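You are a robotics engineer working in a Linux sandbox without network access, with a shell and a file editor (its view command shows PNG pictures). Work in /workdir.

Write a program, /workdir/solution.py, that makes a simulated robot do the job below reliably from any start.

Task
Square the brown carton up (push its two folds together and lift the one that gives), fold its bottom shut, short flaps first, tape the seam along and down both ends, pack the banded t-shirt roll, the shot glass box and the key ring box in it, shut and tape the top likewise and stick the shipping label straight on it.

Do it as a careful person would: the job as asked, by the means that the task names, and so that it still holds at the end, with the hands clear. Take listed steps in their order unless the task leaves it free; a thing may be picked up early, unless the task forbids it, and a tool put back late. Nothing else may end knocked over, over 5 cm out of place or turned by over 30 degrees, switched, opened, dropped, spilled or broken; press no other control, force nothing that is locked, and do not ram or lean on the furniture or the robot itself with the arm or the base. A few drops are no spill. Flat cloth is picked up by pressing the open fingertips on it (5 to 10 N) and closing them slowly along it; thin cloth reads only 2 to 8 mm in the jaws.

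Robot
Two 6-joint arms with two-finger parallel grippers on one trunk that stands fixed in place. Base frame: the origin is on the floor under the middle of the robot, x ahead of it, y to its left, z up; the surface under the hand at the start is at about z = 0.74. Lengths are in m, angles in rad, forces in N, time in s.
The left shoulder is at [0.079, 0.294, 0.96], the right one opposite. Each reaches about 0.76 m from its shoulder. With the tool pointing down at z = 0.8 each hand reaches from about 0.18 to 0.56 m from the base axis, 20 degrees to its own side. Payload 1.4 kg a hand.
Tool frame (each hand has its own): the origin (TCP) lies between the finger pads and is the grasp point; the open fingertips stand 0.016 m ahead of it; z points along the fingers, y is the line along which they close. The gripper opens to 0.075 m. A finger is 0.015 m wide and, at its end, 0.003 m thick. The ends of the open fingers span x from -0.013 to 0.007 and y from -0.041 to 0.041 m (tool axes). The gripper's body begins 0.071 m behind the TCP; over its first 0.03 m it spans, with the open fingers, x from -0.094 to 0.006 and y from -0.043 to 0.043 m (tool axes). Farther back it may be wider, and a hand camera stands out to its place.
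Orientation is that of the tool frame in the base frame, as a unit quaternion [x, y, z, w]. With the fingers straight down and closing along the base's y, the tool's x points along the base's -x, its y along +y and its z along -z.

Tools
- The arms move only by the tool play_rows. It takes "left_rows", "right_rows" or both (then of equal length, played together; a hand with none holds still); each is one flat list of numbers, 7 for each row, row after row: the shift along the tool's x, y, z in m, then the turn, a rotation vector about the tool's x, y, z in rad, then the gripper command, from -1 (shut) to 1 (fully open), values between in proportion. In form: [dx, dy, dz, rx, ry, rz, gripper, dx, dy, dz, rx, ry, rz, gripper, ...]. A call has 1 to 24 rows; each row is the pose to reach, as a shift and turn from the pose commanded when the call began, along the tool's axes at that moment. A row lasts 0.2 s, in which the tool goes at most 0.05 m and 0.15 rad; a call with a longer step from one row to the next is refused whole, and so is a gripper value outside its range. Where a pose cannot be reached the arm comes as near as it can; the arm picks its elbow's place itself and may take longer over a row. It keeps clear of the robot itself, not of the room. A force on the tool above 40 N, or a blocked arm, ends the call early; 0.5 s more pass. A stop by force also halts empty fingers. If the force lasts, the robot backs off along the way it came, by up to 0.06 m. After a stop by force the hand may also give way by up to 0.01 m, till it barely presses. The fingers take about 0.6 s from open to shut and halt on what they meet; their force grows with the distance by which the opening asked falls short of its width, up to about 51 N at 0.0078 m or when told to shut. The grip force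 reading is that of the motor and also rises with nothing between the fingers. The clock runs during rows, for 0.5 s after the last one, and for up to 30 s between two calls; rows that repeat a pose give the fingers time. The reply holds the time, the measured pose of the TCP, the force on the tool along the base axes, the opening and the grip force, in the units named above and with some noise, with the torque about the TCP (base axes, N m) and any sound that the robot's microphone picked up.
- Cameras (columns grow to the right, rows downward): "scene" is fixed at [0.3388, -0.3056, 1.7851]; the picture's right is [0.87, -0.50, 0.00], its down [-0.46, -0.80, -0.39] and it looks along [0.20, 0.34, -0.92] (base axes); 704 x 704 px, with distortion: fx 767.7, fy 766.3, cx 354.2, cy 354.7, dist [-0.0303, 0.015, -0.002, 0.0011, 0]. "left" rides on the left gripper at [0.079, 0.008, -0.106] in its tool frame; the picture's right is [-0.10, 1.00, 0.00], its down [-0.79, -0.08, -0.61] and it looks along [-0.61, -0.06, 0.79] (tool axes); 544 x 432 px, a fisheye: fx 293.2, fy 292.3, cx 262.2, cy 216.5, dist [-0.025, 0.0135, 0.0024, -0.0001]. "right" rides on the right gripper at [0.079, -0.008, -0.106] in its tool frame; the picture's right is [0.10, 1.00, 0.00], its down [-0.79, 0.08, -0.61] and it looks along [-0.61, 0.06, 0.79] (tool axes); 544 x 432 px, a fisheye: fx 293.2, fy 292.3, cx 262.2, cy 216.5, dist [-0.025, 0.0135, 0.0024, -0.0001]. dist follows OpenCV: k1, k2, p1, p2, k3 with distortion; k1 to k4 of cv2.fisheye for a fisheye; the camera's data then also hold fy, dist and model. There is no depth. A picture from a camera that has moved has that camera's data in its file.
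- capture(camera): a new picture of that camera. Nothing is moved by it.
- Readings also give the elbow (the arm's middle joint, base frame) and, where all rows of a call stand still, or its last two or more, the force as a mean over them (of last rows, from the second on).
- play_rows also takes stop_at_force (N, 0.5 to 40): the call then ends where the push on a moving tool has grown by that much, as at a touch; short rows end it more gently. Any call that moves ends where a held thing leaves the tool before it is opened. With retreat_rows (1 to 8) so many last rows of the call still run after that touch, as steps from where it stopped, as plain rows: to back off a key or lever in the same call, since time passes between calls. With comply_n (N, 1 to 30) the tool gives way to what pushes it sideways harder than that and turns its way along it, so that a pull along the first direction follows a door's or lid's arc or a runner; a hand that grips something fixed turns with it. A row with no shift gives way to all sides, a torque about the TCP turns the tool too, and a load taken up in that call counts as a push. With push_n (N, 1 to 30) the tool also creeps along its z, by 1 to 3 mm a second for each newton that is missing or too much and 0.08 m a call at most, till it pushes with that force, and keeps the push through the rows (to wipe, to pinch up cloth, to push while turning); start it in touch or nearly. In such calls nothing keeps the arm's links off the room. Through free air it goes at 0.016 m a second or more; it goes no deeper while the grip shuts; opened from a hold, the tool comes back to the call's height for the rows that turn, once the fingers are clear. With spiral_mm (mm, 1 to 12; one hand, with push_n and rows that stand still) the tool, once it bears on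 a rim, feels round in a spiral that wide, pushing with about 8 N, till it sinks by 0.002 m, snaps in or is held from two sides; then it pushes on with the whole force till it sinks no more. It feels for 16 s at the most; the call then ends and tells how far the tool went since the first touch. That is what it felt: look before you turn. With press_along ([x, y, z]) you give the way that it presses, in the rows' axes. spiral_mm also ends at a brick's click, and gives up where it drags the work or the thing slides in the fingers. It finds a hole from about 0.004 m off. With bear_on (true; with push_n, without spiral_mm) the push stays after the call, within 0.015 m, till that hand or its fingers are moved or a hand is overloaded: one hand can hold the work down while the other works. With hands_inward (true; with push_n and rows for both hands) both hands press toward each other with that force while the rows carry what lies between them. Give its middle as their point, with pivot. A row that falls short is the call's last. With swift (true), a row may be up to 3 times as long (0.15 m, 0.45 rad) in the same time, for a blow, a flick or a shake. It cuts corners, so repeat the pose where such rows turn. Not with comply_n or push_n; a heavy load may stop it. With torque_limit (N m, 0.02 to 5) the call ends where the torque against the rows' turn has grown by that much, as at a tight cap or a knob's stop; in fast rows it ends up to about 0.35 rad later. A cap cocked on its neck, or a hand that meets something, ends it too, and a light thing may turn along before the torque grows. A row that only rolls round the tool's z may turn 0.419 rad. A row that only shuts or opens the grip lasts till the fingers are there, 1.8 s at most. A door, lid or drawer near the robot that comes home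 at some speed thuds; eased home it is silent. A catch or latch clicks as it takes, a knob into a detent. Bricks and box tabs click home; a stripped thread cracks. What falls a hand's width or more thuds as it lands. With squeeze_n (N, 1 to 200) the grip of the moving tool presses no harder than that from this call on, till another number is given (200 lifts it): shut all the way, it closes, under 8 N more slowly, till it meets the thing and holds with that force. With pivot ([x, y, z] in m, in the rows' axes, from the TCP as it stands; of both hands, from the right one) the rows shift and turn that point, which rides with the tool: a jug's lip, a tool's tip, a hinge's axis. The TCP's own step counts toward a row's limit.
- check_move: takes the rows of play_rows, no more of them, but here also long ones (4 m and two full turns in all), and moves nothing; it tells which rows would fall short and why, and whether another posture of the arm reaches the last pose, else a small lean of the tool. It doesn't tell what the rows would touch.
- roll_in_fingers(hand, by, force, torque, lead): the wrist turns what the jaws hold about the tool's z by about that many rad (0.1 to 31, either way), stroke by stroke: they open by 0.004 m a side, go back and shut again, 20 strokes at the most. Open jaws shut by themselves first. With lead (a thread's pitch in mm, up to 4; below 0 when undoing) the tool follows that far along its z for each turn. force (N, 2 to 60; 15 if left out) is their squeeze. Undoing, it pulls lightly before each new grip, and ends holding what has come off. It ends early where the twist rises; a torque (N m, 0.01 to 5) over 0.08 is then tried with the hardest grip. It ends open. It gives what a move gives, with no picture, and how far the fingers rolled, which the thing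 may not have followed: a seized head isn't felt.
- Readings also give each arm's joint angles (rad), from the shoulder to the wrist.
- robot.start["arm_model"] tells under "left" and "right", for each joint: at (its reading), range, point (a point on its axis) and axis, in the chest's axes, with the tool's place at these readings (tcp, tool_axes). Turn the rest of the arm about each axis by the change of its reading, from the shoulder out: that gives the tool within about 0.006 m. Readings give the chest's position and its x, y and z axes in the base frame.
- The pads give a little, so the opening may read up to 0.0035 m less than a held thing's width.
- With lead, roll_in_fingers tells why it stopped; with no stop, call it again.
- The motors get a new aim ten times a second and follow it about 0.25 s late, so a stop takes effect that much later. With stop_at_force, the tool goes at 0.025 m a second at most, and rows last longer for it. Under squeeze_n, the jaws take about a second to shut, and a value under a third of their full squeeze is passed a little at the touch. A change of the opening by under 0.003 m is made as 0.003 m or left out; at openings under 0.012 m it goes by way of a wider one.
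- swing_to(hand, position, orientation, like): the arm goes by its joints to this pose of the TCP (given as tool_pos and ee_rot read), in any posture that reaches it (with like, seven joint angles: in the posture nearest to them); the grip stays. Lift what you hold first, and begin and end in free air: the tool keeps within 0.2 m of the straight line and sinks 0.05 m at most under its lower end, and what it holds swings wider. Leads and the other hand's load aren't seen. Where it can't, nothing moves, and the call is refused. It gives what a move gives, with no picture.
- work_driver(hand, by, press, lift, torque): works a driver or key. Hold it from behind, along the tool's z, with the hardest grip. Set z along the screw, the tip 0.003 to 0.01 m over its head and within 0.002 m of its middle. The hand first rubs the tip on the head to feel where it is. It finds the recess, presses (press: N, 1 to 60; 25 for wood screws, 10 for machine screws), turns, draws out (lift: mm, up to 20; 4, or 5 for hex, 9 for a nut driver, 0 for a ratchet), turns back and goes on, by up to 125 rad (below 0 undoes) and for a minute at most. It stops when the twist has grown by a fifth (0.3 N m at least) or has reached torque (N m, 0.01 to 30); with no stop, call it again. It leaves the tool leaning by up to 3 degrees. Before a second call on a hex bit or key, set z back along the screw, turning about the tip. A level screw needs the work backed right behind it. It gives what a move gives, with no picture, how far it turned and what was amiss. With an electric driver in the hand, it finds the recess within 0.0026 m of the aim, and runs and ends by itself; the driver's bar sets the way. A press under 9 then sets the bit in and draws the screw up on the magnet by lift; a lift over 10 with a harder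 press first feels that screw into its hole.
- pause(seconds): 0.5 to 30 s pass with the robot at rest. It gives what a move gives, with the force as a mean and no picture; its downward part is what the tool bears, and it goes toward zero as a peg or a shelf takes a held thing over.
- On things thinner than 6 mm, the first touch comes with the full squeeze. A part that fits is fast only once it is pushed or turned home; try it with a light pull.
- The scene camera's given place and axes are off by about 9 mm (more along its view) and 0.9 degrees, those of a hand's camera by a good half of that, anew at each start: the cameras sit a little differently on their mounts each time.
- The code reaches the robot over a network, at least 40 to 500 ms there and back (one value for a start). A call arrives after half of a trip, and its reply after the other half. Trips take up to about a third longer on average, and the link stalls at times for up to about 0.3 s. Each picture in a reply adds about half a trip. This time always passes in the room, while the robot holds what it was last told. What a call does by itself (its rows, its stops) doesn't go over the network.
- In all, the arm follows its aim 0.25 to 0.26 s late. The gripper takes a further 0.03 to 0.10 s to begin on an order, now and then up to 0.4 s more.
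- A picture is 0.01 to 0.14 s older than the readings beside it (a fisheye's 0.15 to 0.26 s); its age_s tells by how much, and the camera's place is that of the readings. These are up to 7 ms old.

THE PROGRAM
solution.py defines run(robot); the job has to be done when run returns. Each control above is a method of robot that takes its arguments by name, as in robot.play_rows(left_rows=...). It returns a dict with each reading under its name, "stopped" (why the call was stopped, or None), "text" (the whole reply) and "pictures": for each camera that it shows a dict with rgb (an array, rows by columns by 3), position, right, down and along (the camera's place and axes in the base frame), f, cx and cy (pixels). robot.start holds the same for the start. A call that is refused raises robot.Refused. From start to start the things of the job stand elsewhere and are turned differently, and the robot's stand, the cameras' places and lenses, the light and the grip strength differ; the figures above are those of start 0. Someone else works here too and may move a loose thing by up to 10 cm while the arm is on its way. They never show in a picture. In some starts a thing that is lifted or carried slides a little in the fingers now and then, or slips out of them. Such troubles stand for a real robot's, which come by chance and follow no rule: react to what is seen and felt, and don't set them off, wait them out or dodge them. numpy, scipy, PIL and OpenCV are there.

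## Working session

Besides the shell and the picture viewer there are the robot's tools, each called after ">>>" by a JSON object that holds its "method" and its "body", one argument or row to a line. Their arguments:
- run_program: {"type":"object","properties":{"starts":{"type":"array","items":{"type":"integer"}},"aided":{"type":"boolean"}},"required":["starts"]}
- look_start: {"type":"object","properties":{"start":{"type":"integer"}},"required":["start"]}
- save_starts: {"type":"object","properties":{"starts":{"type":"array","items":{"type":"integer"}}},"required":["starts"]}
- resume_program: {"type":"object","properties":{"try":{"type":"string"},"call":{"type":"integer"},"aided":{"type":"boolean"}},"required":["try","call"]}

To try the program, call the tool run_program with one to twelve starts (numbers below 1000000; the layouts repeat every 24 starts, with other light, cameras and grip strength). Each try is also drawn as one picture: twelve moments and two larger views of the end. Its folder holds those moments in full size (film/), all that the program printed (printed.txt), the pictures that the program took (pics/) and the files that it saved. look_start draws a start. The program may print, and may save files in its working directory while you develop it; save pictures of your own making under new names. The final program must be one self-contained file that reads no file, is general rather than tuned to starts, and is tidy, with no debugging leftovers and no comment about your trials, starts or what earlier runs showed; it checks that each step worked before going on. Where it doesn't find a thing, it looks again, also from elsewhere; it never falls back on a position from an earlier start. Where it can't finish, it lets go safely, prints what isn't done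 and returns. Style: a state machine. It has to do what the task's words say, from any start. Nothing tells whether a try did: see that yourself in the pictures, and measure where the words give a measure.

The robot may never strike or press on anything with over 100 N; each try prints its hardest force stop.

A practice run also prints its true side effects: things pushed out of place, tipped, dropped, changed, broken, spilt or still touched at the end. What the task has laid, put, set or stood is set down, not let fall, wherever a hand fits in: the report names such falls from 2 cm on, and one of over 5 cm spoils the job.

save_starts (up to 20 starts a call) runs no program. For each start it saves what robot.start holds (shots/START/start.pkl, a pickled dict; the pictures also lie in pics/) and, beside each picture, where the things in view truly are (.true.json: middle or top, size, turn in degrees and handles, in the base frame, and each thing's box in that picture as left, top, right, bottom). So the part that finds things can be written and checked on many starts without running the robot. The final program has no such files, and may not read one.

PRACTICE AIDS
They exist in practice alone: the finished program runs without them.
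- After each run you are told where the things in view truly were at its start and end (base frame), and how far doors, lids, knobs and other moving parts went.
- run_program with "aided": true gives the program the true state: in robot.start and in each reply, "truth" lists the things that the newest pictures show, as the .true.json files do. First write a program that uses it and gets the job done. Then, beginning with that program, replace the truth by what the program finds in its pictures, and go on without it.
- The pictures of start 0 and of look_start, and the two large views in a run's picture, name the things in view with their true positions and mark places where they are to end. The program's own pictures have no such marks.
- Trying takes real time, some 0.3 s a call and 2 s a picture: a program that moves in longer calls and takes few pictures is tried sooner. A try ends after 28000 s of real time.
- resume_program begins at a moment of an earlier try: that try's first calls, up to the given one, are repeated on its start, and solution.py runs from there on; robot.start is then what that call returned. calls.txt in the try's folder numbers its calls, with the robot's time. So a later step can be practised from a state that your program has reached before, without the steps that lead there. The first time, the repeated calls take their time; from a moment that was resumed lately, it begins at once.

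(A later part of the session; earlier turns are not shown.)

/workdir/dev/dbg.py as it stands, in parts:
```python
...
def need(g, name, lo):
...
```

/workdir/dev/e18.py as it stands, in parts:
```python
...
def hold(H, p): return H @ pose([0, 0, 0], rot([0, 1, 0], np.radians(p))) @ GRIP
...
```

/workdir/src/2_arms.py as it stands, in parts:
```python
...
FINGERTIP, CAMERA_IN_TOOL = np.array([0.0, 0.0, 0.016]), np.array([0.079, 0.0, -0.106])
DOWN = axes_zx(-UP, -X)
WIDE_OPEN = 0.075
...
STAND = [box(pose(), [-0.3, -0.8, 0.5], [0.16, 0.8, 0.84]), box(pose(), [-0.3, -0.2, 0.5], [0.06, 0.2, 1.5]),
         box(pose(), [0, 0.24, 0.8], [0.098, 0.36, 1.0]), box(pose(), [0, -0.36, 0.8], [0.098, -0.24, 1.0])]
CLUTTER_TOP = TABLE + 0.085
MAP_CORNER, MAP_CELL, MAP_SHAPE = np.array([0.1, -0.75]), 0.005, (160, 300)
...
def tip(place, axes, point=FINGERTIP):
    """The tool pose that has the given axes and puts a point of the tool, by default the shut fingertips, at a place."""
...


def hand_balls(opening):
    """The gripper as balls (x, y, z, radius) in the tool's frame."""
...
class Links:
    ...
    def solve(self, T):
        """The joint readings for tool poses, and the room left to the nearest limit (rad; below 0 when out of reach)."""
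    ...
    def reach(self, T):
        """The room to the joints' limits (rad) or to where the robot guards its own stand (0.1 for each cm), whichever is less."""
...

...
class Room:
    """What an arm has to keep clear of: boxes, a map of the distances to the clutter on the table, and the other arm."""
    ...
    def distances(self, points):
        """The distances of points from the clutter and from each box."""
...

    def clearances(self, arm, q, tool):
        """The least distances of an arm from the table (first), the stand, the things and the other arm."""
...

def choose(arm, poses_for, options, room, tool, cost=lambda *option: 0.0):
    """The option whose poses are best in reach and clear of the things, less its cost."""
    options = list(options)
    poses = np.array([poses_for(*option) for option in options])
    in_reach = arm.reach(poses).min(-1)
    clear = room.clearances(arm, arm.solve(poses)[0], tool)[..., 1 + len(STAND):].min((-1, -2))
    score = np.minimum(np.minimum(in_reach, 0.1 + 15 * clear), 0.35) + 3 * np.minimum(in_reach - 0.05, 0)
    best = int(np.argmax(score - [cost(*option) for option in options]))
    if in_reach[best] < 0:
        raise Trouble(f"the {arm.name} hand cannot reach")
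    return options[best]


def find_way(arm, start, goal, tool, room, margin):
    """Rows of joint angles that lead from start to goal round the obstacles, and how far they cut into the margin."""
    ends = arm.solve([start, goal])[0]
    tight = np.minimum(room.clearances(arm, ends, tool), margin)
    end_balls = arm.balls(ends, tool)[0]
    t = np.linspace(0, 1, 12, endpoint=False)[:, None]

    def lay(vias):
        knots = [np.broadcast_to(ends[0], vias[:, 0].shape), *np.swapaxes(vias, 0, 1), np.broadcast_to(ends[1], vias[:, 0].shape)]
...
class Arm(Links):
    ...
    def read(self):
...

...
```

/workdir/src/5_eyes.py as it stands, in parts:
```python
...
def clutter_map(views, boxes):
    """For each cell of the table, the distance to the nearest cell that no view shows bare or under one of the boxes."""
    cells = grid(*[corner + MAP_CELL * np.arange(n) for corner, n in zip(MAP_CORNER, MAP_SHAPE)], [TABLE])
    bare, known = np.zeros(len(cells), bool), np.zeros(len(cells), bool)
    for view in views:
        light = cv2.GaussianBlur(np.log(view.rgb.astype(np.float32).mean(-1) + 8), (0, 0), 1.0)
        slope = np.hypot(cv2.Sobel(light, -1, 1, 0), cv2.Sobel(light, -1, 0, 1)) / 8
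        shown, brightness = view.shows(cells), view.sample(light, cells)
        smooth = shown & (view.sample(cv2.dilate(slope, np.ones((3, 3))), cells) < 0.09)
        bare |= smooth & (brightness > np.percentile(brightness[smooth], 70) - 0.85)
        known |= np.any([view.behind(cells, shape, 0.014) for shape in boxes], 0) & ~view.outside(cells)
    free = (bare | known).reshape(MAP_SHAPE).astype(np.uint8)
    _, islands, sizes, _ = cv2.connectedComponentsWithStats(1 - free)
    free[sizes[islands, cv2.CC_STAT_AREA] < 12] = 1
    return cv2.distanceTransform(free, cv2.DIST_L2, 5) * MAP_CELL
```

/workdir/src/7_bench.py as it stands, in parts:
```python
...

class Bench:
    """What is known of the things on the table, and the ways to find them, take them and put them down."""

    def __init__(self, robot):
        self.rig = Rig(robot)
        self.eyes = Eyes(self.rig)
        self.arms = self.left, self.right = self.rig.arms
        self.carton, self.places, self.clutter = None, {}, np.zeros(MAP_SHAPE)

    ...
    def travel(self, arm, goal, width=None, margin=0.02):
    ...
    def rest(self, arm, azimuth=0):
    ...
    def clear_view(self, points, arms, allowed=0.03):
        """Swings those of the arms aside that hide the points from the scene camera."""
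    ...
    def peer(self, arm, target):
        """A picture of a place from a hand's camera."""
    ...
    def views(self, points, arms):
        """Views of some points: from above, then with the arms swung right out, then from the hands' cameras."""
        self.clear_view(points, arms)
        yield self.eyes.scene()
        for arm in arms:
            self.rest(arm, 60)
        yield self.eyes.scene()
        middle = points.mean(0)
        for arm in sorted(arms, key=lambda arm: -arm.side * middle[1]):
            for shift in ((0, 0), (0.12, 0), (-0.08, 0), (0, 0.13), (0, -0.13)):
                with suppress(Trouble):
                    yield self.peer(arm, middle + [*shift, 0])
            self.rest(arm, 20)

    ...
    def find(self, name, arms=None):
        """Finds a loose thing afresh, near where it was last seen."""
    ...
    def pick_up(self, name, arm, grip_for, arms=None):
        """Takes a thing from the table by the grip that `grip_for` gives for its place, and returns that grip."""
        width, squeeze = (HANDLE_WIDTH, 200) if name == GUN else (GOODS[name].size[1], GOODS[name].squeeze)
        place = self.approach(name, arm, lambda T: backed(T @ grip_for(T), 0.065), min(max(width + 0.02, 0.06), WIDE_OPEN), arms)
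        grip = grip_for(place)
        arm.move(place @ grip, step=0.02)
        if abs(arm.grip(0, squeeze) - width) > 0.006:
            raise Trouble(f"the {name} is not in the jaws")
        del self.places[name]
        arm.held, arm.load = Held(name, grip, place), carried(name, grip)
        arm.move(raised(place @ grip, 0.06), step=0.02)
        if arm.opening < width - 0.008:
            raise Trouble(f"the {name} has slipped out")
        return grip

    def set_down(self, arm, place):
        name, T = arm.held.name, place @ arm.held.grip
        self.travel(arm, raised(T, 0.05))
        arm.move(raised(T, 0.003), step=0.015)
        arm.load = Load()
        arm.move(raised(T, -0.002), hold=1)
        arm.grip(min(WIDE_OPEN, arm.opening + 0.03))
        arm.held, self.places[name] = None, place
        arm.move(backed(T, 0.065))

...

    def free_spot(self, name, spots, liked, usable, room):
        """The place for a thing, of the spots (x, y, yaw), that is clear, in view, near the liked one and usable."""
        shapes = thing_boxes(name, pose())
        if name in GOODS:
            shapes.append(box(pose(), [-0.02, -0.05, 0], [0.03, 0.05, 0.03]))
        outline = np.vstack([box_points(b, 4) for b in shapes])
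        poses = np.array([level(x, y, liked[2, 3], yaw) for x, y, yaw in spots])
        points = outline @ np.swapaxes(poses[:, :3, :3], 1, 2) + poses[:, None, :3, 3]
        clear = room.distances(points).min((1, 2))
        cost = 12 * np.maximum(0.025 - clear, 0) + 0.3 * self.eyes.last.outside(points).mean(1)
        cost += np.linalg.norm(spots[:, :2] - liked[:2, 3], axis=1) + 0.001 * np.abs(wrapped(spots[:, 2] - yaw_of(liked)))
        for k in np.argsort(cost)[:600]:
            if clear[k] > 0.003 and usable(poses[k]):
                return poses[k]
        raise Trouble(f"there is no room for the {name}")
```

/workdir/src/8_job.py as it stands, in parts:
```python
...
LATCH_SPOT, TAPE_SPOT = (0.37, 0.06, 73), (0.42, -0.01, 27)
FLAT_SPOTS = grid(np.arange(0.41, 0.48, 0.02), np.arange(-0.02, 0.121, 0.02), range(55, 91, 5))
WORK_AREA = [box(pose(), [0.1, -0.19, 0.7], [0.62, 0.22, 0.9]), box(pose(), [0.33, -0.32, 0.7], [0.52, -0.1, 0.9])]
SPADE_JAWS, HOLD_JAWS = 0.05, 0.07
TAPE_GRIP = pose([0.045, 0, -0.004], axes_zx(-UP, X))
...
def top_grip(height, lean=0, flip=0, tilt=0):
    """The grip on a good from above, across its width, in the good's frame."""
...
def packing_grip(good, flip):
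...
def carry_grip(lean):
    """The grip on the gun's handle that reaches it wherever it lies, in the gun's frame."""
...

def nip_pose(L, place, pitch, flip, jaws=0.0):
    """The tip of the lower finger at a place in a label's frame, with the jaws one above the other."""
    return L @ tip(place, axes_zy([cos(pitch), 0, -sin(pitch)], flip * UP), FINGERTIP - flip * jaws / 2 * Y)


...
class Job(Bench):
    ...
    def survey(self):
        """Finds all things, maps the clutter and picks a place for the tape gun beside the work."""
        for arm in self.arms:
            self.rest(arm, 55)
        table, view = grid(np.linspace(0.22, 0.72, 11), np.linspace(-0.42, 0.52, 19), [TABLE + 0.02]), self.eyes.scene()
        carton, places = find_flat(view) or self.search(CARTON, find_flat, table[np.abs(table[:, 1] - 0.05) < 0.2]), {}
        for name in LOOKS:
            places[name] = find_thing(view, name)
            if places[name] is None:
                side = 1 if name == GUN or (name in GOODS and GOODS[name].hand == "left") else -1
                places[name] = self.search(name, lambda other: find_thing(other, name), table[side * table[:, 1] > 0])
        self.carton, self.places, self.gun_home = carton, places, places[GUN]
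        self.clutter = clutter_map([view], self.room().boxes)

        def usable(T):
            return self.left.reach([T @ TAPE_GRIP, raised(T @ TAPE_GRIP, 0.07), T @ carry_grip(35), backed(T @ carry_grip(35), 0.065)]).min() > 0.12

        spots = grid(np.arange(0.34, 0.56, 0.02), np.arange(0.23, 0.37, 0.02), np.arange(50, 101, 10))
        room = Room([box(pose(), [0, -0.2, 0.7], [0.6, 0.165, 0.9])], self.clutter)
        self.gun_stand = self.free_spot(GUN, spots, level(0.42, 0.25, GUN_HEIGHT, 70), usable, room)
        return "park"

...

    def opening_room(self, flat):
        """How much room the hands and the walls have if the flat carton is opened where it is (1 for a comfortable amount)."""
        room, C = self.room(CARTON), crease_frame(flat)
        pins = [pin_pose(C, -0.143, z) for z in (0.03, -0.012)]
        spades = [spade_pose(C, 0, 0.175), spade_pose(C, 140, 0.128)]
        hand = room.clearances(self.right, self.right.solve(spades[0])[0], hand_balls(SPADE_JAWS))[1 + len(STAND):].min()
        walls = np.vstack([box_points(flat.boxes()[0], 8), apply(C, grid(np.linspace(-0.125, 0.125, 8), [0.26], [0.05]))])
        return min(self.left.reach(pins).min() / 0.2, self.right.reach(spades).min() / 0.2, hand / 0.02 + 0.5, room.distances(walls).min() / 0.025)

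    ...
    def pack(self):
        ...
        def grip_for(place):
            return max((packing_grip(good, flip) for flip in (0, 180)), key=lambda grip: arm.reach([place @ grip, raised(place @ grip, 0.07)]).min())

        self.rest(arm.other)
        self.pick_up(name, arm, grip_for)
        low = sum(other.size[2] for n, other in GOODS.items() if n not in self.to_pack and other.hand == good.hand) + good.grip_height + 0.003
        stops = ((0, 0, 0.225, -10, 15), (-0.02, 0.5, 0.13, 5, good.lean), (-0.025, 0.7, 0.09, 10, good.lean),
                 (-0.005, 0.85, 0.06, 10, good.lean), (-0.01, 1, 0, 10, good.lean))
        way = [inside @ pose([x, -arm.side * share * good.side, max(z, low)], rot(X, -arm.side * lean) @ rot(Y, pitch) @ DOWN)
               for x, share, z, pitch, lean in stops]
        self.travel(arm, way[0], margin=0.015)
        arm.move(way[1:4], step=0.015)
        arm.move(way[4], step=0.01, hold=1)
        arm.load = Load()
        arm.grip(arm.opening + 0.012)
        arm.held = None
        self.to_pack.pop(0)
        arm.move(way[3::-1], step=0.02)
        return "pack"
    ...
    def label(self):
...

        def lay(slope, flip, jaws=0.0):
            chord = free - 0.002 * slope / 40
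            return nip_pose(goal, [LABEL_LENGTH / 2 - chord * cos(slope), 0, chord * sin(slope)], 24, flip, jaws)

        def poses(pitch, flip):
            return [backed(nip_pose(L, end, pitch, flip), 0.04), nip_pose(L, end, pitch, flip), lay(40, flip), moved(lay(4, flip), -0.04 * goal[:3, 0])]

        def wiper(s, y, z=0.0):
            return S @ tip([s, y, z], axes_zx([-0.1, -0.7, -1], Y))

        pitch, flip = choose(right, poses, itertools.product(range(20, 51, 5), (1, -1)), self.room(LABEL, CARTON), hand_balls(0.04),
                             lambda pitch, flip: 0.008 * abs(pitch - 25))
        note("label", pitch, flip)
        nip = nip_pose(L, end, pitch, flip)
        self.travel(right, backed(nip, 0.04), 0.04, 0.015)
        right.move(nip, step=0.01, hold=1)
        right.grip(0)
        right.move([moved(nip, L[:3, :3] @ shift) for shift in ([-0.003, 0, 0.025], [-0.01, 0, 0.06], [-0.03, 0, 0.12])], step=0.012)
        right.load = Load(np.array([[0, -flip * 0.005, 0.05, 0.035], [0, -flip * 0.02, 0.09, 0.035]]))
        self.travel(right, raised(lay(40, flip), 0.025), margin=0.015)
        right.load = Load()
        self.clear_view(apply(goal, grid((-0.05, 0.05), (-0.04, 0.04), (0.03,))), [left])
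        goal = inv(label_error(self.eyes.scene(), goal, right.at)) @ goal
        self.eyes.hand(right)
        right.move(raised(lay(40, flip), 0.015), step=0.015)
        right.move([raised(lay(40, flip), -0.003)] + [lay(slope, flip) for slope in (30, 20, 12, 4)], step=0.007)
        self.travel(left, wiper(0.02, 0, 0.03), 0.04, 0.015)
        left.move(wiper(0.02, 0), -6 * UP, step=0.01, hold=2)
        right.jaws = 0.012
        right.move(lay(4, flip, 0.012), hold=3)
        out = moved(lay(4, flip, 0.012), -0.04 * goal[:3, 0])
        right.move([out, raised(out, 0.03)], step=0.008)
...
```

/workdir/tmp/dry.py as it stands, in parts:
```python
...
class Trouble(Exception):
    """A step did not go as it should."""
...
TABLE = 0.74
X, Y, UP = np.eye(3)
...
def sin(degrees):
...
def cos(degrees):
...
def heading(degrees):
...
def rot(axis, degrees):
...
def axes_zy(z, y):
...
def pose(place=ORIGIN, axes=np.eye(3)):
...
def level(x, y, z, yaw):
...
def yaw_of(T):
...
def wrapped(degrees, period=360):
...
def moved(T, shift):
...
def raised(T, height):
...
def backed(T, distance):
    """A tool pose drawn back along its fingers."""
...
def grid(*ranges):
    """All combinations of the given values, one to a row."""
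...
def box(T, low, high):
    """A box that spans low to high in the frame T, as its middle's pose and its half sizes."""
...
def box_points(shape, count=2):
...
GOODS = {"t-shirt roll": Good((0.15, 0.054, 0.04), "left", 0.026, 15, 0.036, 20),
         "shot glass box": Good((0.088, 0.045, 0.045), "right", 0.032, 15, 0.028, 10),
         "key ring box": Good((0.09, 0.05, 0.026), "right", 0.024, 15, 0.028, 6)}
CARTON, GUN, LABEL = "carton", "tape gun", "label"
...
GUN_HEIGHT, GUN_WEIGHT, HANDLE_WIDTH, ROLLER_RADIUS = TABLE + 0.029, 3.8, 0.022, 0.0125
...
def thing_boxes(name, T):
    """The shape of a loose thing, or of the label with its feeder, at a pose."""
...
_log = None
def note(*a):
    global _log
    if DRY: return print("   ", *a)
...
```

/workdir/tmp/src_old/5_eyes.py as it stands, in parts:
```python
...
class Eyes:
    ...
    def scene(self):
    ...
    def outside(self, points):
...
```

```bash
cd /workdir; python3 - <<'E'
p='/workdir/src/2_arms.py'; s=open(p).read()
a=s.index("def choose("); b=s.index("def find_way")
s=s[:a]+'''def ease(arm, poses, room, tool):
    """The room that an arm has at the worst of its poses: to its limits (rad), or to the things (0.1 at a touch, 0.15 for each cm)."""
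    clear = room.clearances(arm, arm.solve(poses)[0], tool)[..., 1 + len(STAND):].min((-1, -2))
    return np.minimum(arm.reach(poses).min(-1), 0.1 + 15 * clear)


def choose(arm, poses_for, options, room, tool, cost=lambda *option: 0.0):
    """The option whose poses are easiest, less its cost."""
    options = list(options)
    poses = np.array([poses_for(*option) for option in options])
    in_reach = arm.reach(poses).min(-1)
    score = np.minimum(ease(arm, poses, room, tool), 0.35) + 5 * np.minimum(in_reach - 0.05, 0)
    best = int(np.argmax(score - [cost(*option) for option in options]))
    if in_reach[best] < 0:
        raise Trouble(f"the {arm.name} hand cannot reach")
    return options[best]


'''+s[b:]
s=s.replace("CLUTTER_TOP = TABLE + 0.085","CLUTTER_TOP, TABLE_EDGE = TABLE + 0.075, 0.2")
open(p,'w').write(s)
p='/workdir/src/5_eyes.py'; s=open(p).read()
s=s.replace("free = (bare | known).reshape","free = (bare | known | (cells[:, 0] < TABLE_EDGE + 0.02)).reshape")
open(p,'w').write(s)
p='/workdir/src/7_bench.py'; s=open(p).read()
a=s.index("    def free_spot(")
s=s[:a]+'''    def free_spot(self, name, spots, liked, arm, grips, room):
        """The place for a thing, of the spots (x, y, yaw), that is clear and near the liked one, and where the hand can
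        take it by each kind of grip; `grips` lists for each kind the grips that would do."""
        outline = np.vstack([box_points(b, 4) for b in thing_boxes(name, pose())])
        places = np.array([level(x, y, liked[2, 3], yaw) for x, y, yaw in spots])
        points = outline @ np.swapaxes(places[:, :3, :3], 1, 2) + places[:, None, :3, 3]
        clear = np.minimum(room.distances(points).min((1, 2)), points[..., 0].min(1) - TABLE_EDGE + 0.015)
        cost = 12 * np.maximum(0.025 - clear, 0) + 0.06 * self.eyes.last.outside(points).any(1)
        cost += np.linalg.norm(spots[:, :2] - liked[:2, 3], axis=1) + 0.0005 * np.abs(wrapped(spots[:, 2] - yaw_of(liked)))
        best = np.argsort(cost)[:1500]
        best = best[clear[best] > 0.003]
        if not len(best):
            raise Trouble(f"there is no room for the {name}")
        tool = hand_balls(jaws_for(name))
        eases = np.min([np.max([ease(arm, places[best, None] @ [grip, raised(grip, 0.06), backed(grip, 0.065)], room, tool)
                                for grip in kind], 0) for kind in grips], 0)
        k = np.argmin(cost[best] + 3 * np.maximum(0.2 - eases, 0))
        note("spot", name, spots[best[k]], round(clear[best[k]], 3), round(eases[k], 2))
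        return places[best[k]]


'''
s=s.replace('''class Bench:''','''def jaws_for(name):
    return 0.06 if name == GUN else GOODS[name].size[1] + 0.02


class Bench:''')
s=s.replace("min(max(width + 0.02, 0.06), WIDE_OPEN), arms)","jaws_for(name), arms)").replace("arm.grip(min(WIDE_OPEN, arm.opening + 0.03))","arm.grip(jaws_for(name))")
s=s.replace('''        self.clear_view(points, arms)
        yield self.eyes.scene()
        for arm in arms:
            self.rest(arm, 60)
        yield self.eyes.scene()
''','''        if self.eyes.last.outside(points).mean() < 0.5:
            self.clear_view(points, arms)
            yield self.eyes.scene()
            for arm in arms:
                self.rest(arm, 60)
            yield self.eyes.scene()
''')
open(p,'w').write(s)
p='/workdir/src/8_job.py'; s=open(p).read()
s=s.replace('''WORK_AREA = [box(pose(), [0.1, -0.19, 0.7], [0.62, 0.22, 0.9]), box(pose(), [0.33, -0.32, 0.7], [0.52, -0.1, 0.9])]
''','''CARTON_AREA = [box(level(x, y, TABLE, yaw), [-0.11, -0.08, 0], [0.11, 0.08, 0.2]) for x, y, yaw in (LATCH_SPOT, TAPE_SPOT, (0.36, 0.04, 5))]
OPENING_AREA = [box(level(0.43, 0.03, TABLE, 66), [-0.18, -0.125, 0], [0.18, 0.125, 0.02]), box(level(0.43, 0.03, TABLE, 66), [-0.28, -0.09, 0], [0, 0.02, 0.02])]
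''')
a=s.index("        self.clutter = clutter_map([view]"); b=s.index("    def opening_room")
s=s[:a]+'''        self.clutter = clutter_map([view, *(self.peer(arm, np.array([0.3, 0.36 * arm.side, TABLE])) for arm in self.arms)], self.room().boxes)
        grips = [[TAPE_GRIP], [carry_grip(lean) for lean in (15, 25, 35)]]
        spots = grid(np.arange(0.34, 0.59, 0.015), np.arange(0.15, 0.37, 0.015), np.arange(50, 101, 10))
        self.gun_stand = self.free_spot(GUN, spots, level(0.47, 0.26, GUN_HEIGHT, 70), self.left, grips, Room(CARTON_AREA, self.clutter))
        return "park"

    def park(self):
        """Moves the next good out of the area that the carton and the gun need."""
        if not self.to_park:
            return "place_flat"
        name = self.to_park[0]
        good = GOODS[name]
        arm, tool, packing = getattr(self, good.hand), hand_balls(jaws_for(name)), [packing_grip(good, flip) for flip in (0, 180)]
        room = Room(self.room(name).boxes + CARTON_AREA + OPENING_AREA + thing_boxes(GUN, self.gun_stand), self.clutter)

        def grip_for(place):
            def poses(*option):
                return [backed(place @ top_grip(good.grip_height, *option), back) for back in (0, 0.065)]

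            options = itertools.product(range(-60, 61, 10), (0, 180), (0, -10, 10))
            return top_grip(good.grip_height, *choose(arm, poses, options, self.room(name), tool,
                                                      lambda lean, flip, tilt: 0.004 * abs(lean) + 0.012 * abs(tilt)))

        place = self.find(name)
        packable = max(ease(arm, [place @ grip, raised(place @ grip, 0.07)], room, tool) for grip in packing) > 0.15
        if not packable or room.distances(box_points(thing_boxes(name, place)[0], 4)).min() < 0.025:
            grip = self.pick_up(name, arm, grip_for)
            spots = grid(np.arange(0.24, 0.62, 0.02), arm.side * np.arange(0.18, 0.6, 0.02), np.arange(-180, 180, 15))
            liked = level(0.27, arm.side * 0.32, TABLE, 0 if grip[0, 0] < 0 else 180)
            self.set_down(arm, self.free_spot(name, spots, liked, arm, [[grip], packing], room))
        self.to_park.pop(0)
        return "park"

'''+s[b:]
s=s.replace('''def nip_pose(L, place, pitch, flip, jaws=0.0):
    """The tip of the lower finger at a place in a label's frame, with the jaws one above the other."""
    return L @ tip(place, axes_zy([cos(pitch), 0, -sin(pitch)], flip * UP), FINGERTIP - flip * jaws / 2 * Y)''','''def nip_pose(L, place, pitch, askew, flip, jaws=0.0):
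    """The tip of the lower finger at a place in a label's frame, with the jaws one above the other."""
    return L @ tip(place, rot(Y, pitch) @ axes_zy(heading(askew), flip * UP), FINGERTIP - flip * jaws / 2 * Y)''')
s=s.replace("def lay(slope, flip, jaws=0.0):","def lay(slope, askew, flip, jaws=0.0):").replace("chord * sin(slope)], 24, flip, jaws)","chord * sin(slope)], 24, askew, flip, jaws)")
s=s.replace('''        def poses(pitch, flip):
            return [backed(nip_pose(L, end, pitch, flip), 0.04), nip_pose(L, end, pitch, flip), lay(40, flip), moved(lay(4, flip), -0.04 * goal[:3, 0])]''','''        def poses(pitch, *hold):
            return [backed(nip_pose(L, end, pitch, *hold), 0.04), nip_pose(L, end, pitch, *hold), lay(40, *hold), moved(lay(4, *hold), -0.04 * goal[:3, 0])]''')
s=s.replace('''        pitch, flip = choose(right, poses, itertools.product(range(20, 51, 5), (1, -1)), self.room(LABEL, CARTON), hand_balls(0.04),
                             lambda pitch, flip: 0.008 * abs(pitch - 25))
        note("label", pitch, flip)
        nip = nip_pose(L, end, pitch, flip)''','''        options = itertools.product(range(20, 51, 5), range(-30, 41, 10), (1, -1))
        pitch, *hold = choose(right, poses, options, self.room(LABEL, CARTON), hand_balls(0.04), lambda pitch, askew, _: 0.008 * abs(pitch - 25) + 0.004 * abs(askew))
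        note("label", pitch, hold)
        nip, flip = nip_pose(L, end, pitch, *hold), hold[1]''')
a=s.index("        self.travel(right, backed(nip, 0.04)")
s=s[:a]+s[a:].replace("lay(40, flip)","lay(40, *hold)").replace("lay(slope, flip)","lay(slope, *hold)").replace("lay(4, flip, 0.012)","lay(4, *hold, 0.012)")
old=s[s.index("        way = [inside @ pose([x, -arm.side"):s.index("        self.travel(arm, way[0], margin=0.015)")]
s=s.replace(old,'''
        def way_in(steeper):
            return [inside @ pose([x, -arm.side * share * good.side, max(z, low)], rot(X, -arm.side * lean) @ rot(Y, pitch - steeper * (z > 0)) @ DOWN)
                    for x, share, z, pitch, lean in stops]

        way = way_in(*choose(arm, way_in, grid((0, 4, 8)), self.room(CARTON), hand_balls(0), lambda steeper: 0.02 * steeper))
''')
open(p,'w').write(s)
p='/workdir/dev/dryrun'; s=open(p).read()
s=s.replace("    if SEED in MAPS: return MAPS[SEED][0]\n","")
s=s.replace("|(x<0.175)|","|")
s=s.replace("    return cv2.distanceTransform((~bad)","""    if SEED in MAPS: bad=(MAPS[SEED][0].ravel()==0)&(cells[:,0]>0.22)&~((cells[:,0]<0.425+o[0])&(cells[:,1]<-0.25))
    return cv2.distanceTransform((~bad)""")
s=s.replace("def note(*a):\n    if not QUIET or str(a[0]).startswith(('!!','**','== END','Trace'))","def note(*a):\n    if not QUIET or str(a[0]).startswith(('!!','**','== END','Trace',*globals().get('SHOW',())))")
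open(p,'w').write(s)
E
sed -i 's|dev/dryrun \${A|dev/dryrun $X ${A|g' dev/dryall; X="SHOW=('spot','label')" dev/dryall `seq 0 23`
```

```text
start 0 [0. 0.]
    spot tape gun [ 0.52  0.27 80.  ] 0.026 0.26
    spot t-shirt roll [0.3  0.32 0.  ] 0.04 0.3
    !!CLUTTER park 1272:pick_up right -0.007
    !!CLUTTER park 1272:grip<pick_up right -0.007
    spot shot glass box [  0.3   -0.28 150.  ] 0.032 0.28
    spot key ring box [   0.28   -0.38 -180.  ] 0.034 0.2
    !!REACH pack 1675: right 0.01 [0.759 1.263 0.52  1.522 1.394 0.723] [0.343 0.067 0.819]
    !!REACH pack 1677:grip right 0.01 [0.759 1.263 0.52  1.522 1.394 0.723] [0.343 0.067 0.819]
    label 25 [20, -1]
start 1 [0.   0.05]
    spot tape gun [ 0.49   0.285 80.   ] 0.031 0.3
    spot t-shirt roll [   0.3     0.32 -180.  ] 0.04 0.44
    !!HIT park 1272:pick_up right label -0.009
    !!CLUTTER park 1272:pick_up right -0.003
    !!HIT park 1272:grip<pick_up right label -0.009
    !!CLUTTER park 1272:grip<pick_up right -0.003
    spot shot glass box [ 0.28 -0.32  0.  ] 0.045 0.26
    spot key ring box [ 0.28 -0.42  0.  ] 0.05 0.21
    label 25 [-10, 1]
start 2 [-0.05 -0.05]
    spot tape gun [ 0.52  0.27 80.  ] 0.036 0.26
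    spot t-shirt roll [   0.3     0.32 -180.  ] 0.04 0.49
    spot shot glass box [  0.28  -0.32 120.  ] 0.054 0.28
    spot key ring box [  0.3   -0.44 -75.  ] 0.029 0.27
    label 25 [-10, 1]
start 3 [ 0.  -0.1]
    spot tape gun [ 0.55   0.165 80.   ] 0.02 0.05
    spot t-shirt roll [  0.3   0.3 165. ] 0.025 0.28
    spot shot glass box [ 0.28 -0.32  0.  ] 0.051 0.24
    spot key ring box [  0.28  -0.42 120.  ] 0.026 0.22
    ** TROUBLE fetch_gun #91 the left hand cannot reach ['fetch_gun:1415', 'move_gun:1410', 'pick_up:1033']
    == END fetch_gun #91 t=193
start 4 [0. 0.]
    spot tape gun [ 0.52  0.27 70.  ] 0.032 0.21
    spot t-shirt roll [0.3  0.32 0.  ] 0.04 0.29
    spot shot glass box [  0.28  -0.32 165.  ] 0.047 0.2
    spot key ring box [ 0.32 -0.42  0.  ] 0.043 0.32
    label 25 [0, 1]
start 5 [-0.05  0.05]
    spot tape gun [ 0.49   0.285 80.   ] 0.03 0.3
    spot t-shirt roll [ 0.28  0.32 60.  ] 0.034 0.46
    !!CLUTTER park 1272:pick_up right -0.013
    !!CLUTTER park 1272:grip<pick_up right -0.013
    spot shot glass box [   0.28   -0.3  -180.  ] 0.044 0.33
    spot key ring box [   0.28   -0.4  -165.  ] 0.042 0.27
    !!CLUTTER turn_over 1636:travel<travel right -0.013
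    label 25 [10, -1]
start 6 [-0.05  0.05]
    spot tape gun [ 0.475  0.285 80.   ] 0.03 0.24
    spot t-shirt roll [ 0.28  0.32 60.  ] 0.034 0.45
    spot shot glass box [  0.3   -0.28 -15.  ] 0.027 0.23
    spot key ring box [  0.26  -0.38 -15.  ] 0.025 0.25
    label 25 [-10, 1]
start 7 [-0.05 -0.1 ]
    spot tape gun [ 0.505  0.285 70.   ] 0.025 0.23
    spot t-shirt roll [  0.3   0.3 165. ] 0.025 0.36
    spot key ring box [  0.26  -0.4  120.  ] 0.031 0.28
    !!HIT square_up 1345:travel<travel right label -0.019
    !!HIT square_up 1347: right shot glass box -0.012
    !!HIT square_up 1350: right shot glass box -0.012
    !!HIT square_up 1359: right shot glass box -0.01
    !!HIT square_up 1361: right label -0.025
    label 25 [0, -1]
start 8 [-0.05  0.  ]
    spot tape gun [ 0.505  0.285 80.   ] 0.027 0.36
    !!HIT park 1272:pick_up right label -0.001
    spot shot glass box [  0.28  -0.32 -60.  ] 0.031 0.3
    spot key ring box [  0.28  -0.44 135.  ] 0.027 0.29
    label 25 [10, -1]
start 9 [-0.05 -0.05]
    spot tape gun [ 0.52  0.27 70.  ] 0.044 0.21
    spot key ring box [   0.28   -0.34 -180.  ] 0.028 0.23
    label 25 [40, 1]
start 10 [ 0.  -0.1]
    spot tape gun [ 0.565  0.24  70.   ] 0.025 0.23
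    spot t-shirt roll [   0.3    0.3 -180. ] 0.031 0.22
    spot shot glass box [ 0.28 -0.32  0.  ] 0.051 0.29
    label 25 [0, 1]
start 11 [-0.05 -0.05]
    spot tape gun [ 0.52  0.27 70.  ] 0.038 0.21
    spot t-shirt roll [0.3  0.32 0.  ] 0.04 0.34
    spot shot glass box [   0.28   -0.32 -150.  ] 0.046 0.23
    spot key ring box [   0.3    -0.42 -180.  ] 0.034 0.26
    label 25 [0, -1]
    !!CLUTTER label 1708:travel<travel right -0.007
start 12 [ 0.   -0.15]
    spot tape gun [ 0.565  0.21  60.   ] 0.027 0.21
    spot t-shirt roll [ 0.26  0.24 75.  ] 0.02 0.26
    ** TROUBLE park #39 the right hand cannot reach ['park:1272', 'pick_up:1033', 'approach:1022']
    == END park #39 t=93
start 13 [0. 0.]
    spot tape gun [ 0.535  0.255 80.   ] 0.035 0.3
    spot t-shirt roll [0.3  0.32 0.  ] 0.04 0.31
    !!HIT park 1272:pick_up right label -0.001
    !!HIT park 1272:grip<pick_up right label -0.001
    spot shot glass box [  0.28  -0.32 120.  ] 0.047 0.27
    spot key ring box [ 0.38 -0.34 90.  ] 0.033 0.2
    label 25 [0, 1]
start 14 [0. 0.]
    spot tape gun [ 0.52  0.27 80.  ] 0.02 0.26
    spot t-shirt roll [0.3  0.34 0.  ] 0.035 0.49
    spot shot glass box [   0.26   -0.32 -165.  ] 0.027 0.25
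    spot key ring box [ 0.32 -0.4   0.  ] 0.035 0.4
    label 25 [-10, 1]
start 15 [-0.05 -0.1 ]
    spot tape gun [ 0.55  0.24 70.  ] 0.048 0.21
    spot t-shirt roll [   0.3     0.28 -165.  ] 0.03 0.39
    spot shot glass box [  0.28  -0.32 150.  ] 0.031 0.23
    spot key ring box [  0.26  -0.42 135.  ] 0.026 0.28
    label 30 [-10, 1]
start 16 [-0.05 -0.05]
    spot tape gun [ 0.52  0.27 70.  ] 0.025 0.21
    spot t-shirt roll [   0.3     0.32 -180.  ] 0.04 0.24
    spot shot glass box [  0.28  -0.3  165.  ] 0.047 0.24
    spot key ring box [  0.28  -0.4  150.  ] 0.038 0.25
    label 25 [0, -1]
start 17 [ 0.  -0.1]
    spot tape gun [ 0.55  0.24 70.  ] 0.005 0.12
    spot t-shirt roll [   0.3    0.3 -180. ] 0.031 0.32
    spot key ring box [   0.28   -0.32 -180.  ] 0.05 0.31
    !!REACH pack 1675: right 0.01 [0.756 1.27  0.514 1.522 1.378 0.617] [0.343 0.067 0.819]
    !!REACH pack 1677:grip right 0.01 [0.756 1.27  0.514 1.522 1.378 0.617] [0.343 0.067 0.819]
    label 25 [20, -1]
start 18 [-0.05  0.  ]
    spot tape gun [ 0.52   0.255 90.   ] 0.035 0.31
    spot t-shirt roll [0.3  0.32 0.  ] 0.04 0.42
    spot shot glass box [ 0.28 -0.32  0.  ] 0.051 0.35
    spot key ring box [   0.32   -0.42 -135.  ] 0.03 0.25
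    !!CLUTTER pack 1663:pick_up right -0.009
    !!CLUTTER pack 1663:grip<pick_up right -0.009
    label 25 [-10, 1]
start 19 [-0.05 -0.05]
    spot tape gun [ 0.52  0.27 70.  ] 0.025 0.21
    !!HIT park 1272:pick_up left tape gun -0.013
    spot t-shirt roll [0.3  0.32 0.  ] 0.04 0.36
    spot shot glass box [   0.28   -0.32 -165.  ] 0.047 0.24
    spot key ring box [   0.32   -0.42 -105.  ] 0.033 0.22
    label 25 [0, 1]
start 20 [-0.05 -0.05]
    spot tape gun [ 0.52  0.27 70.  ] 0.025 0.21
    spot shot glass box [ 0.28 -0.32  0.  ] 0.051 0.27
    spot key ring box [  0.28  -0.42 165.  ] 0.042 0.26
    label 25 [10, -1]
start 21 [0. 0.]
    spot tape gun [ 0.535  0.21  90.   ] 0.025 0.27
    spot shot glass box [ 0.26 -0.32  0.  ] 0.031 0.21
    !!CLUTTER park 1272:pick_up right -0.003
    !!CLUTTER park 1272:grip<pick_up right -0.003
    spot key ring box [   0.32   -0.4  -180.  ] 0.032 0.28
    ** TROUBLE pack #251 the right hand cannot reach ['pack:1672', 'choose:281']
    == END pack #251 t=495
start 22 [-0.05  0.  ]
    spot tape gun [ 0.505  0.285 70.   ] 0.025 0.26
    spot shot glass box [ 0.28 -0.32 30.  ] 0.046 0.26
    spot key ring box [ 0.28 -0.42 30.  ] 0.039 0.23
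    !!HIT square_up 1347: left t-shirt roll -0.008
    !!HIT square_up 1350: left t-shirt roll -0.003
    !!HIT turn_over 1636:travel<travel right label -0.006
    label 25 [10, -1]
start 23 [-0.05  0.  ]
    spot tape gun [ 0.505  0.285 70.   ] 0.025 0.26
    spot t-shirt roll [0.3  0.32 0.  ] 0.04 0.46
    spot shot glass box [   0.3   -0.3 -180. ] 0.036 0.25
    spot key ring box [  0.28  -0.38 -15.  ] 0.025 0.2
    label 25 [-10, 1]
```

```bash
cd /workdir; ls; wc -l src/*
```

```text
__pycache__
dev
pics
runs
shots
solution.py
src
start0
tmp
  138 src/1_geometry.py
  351 src/2_arms.py
   91 src/3_things.py
   73 src/4_camera.py
  135 src/5_eyes.py
  128 src/6_calibration.py
  175 src/7_bench.py
  647 src/8_job.py
 1738 total
```

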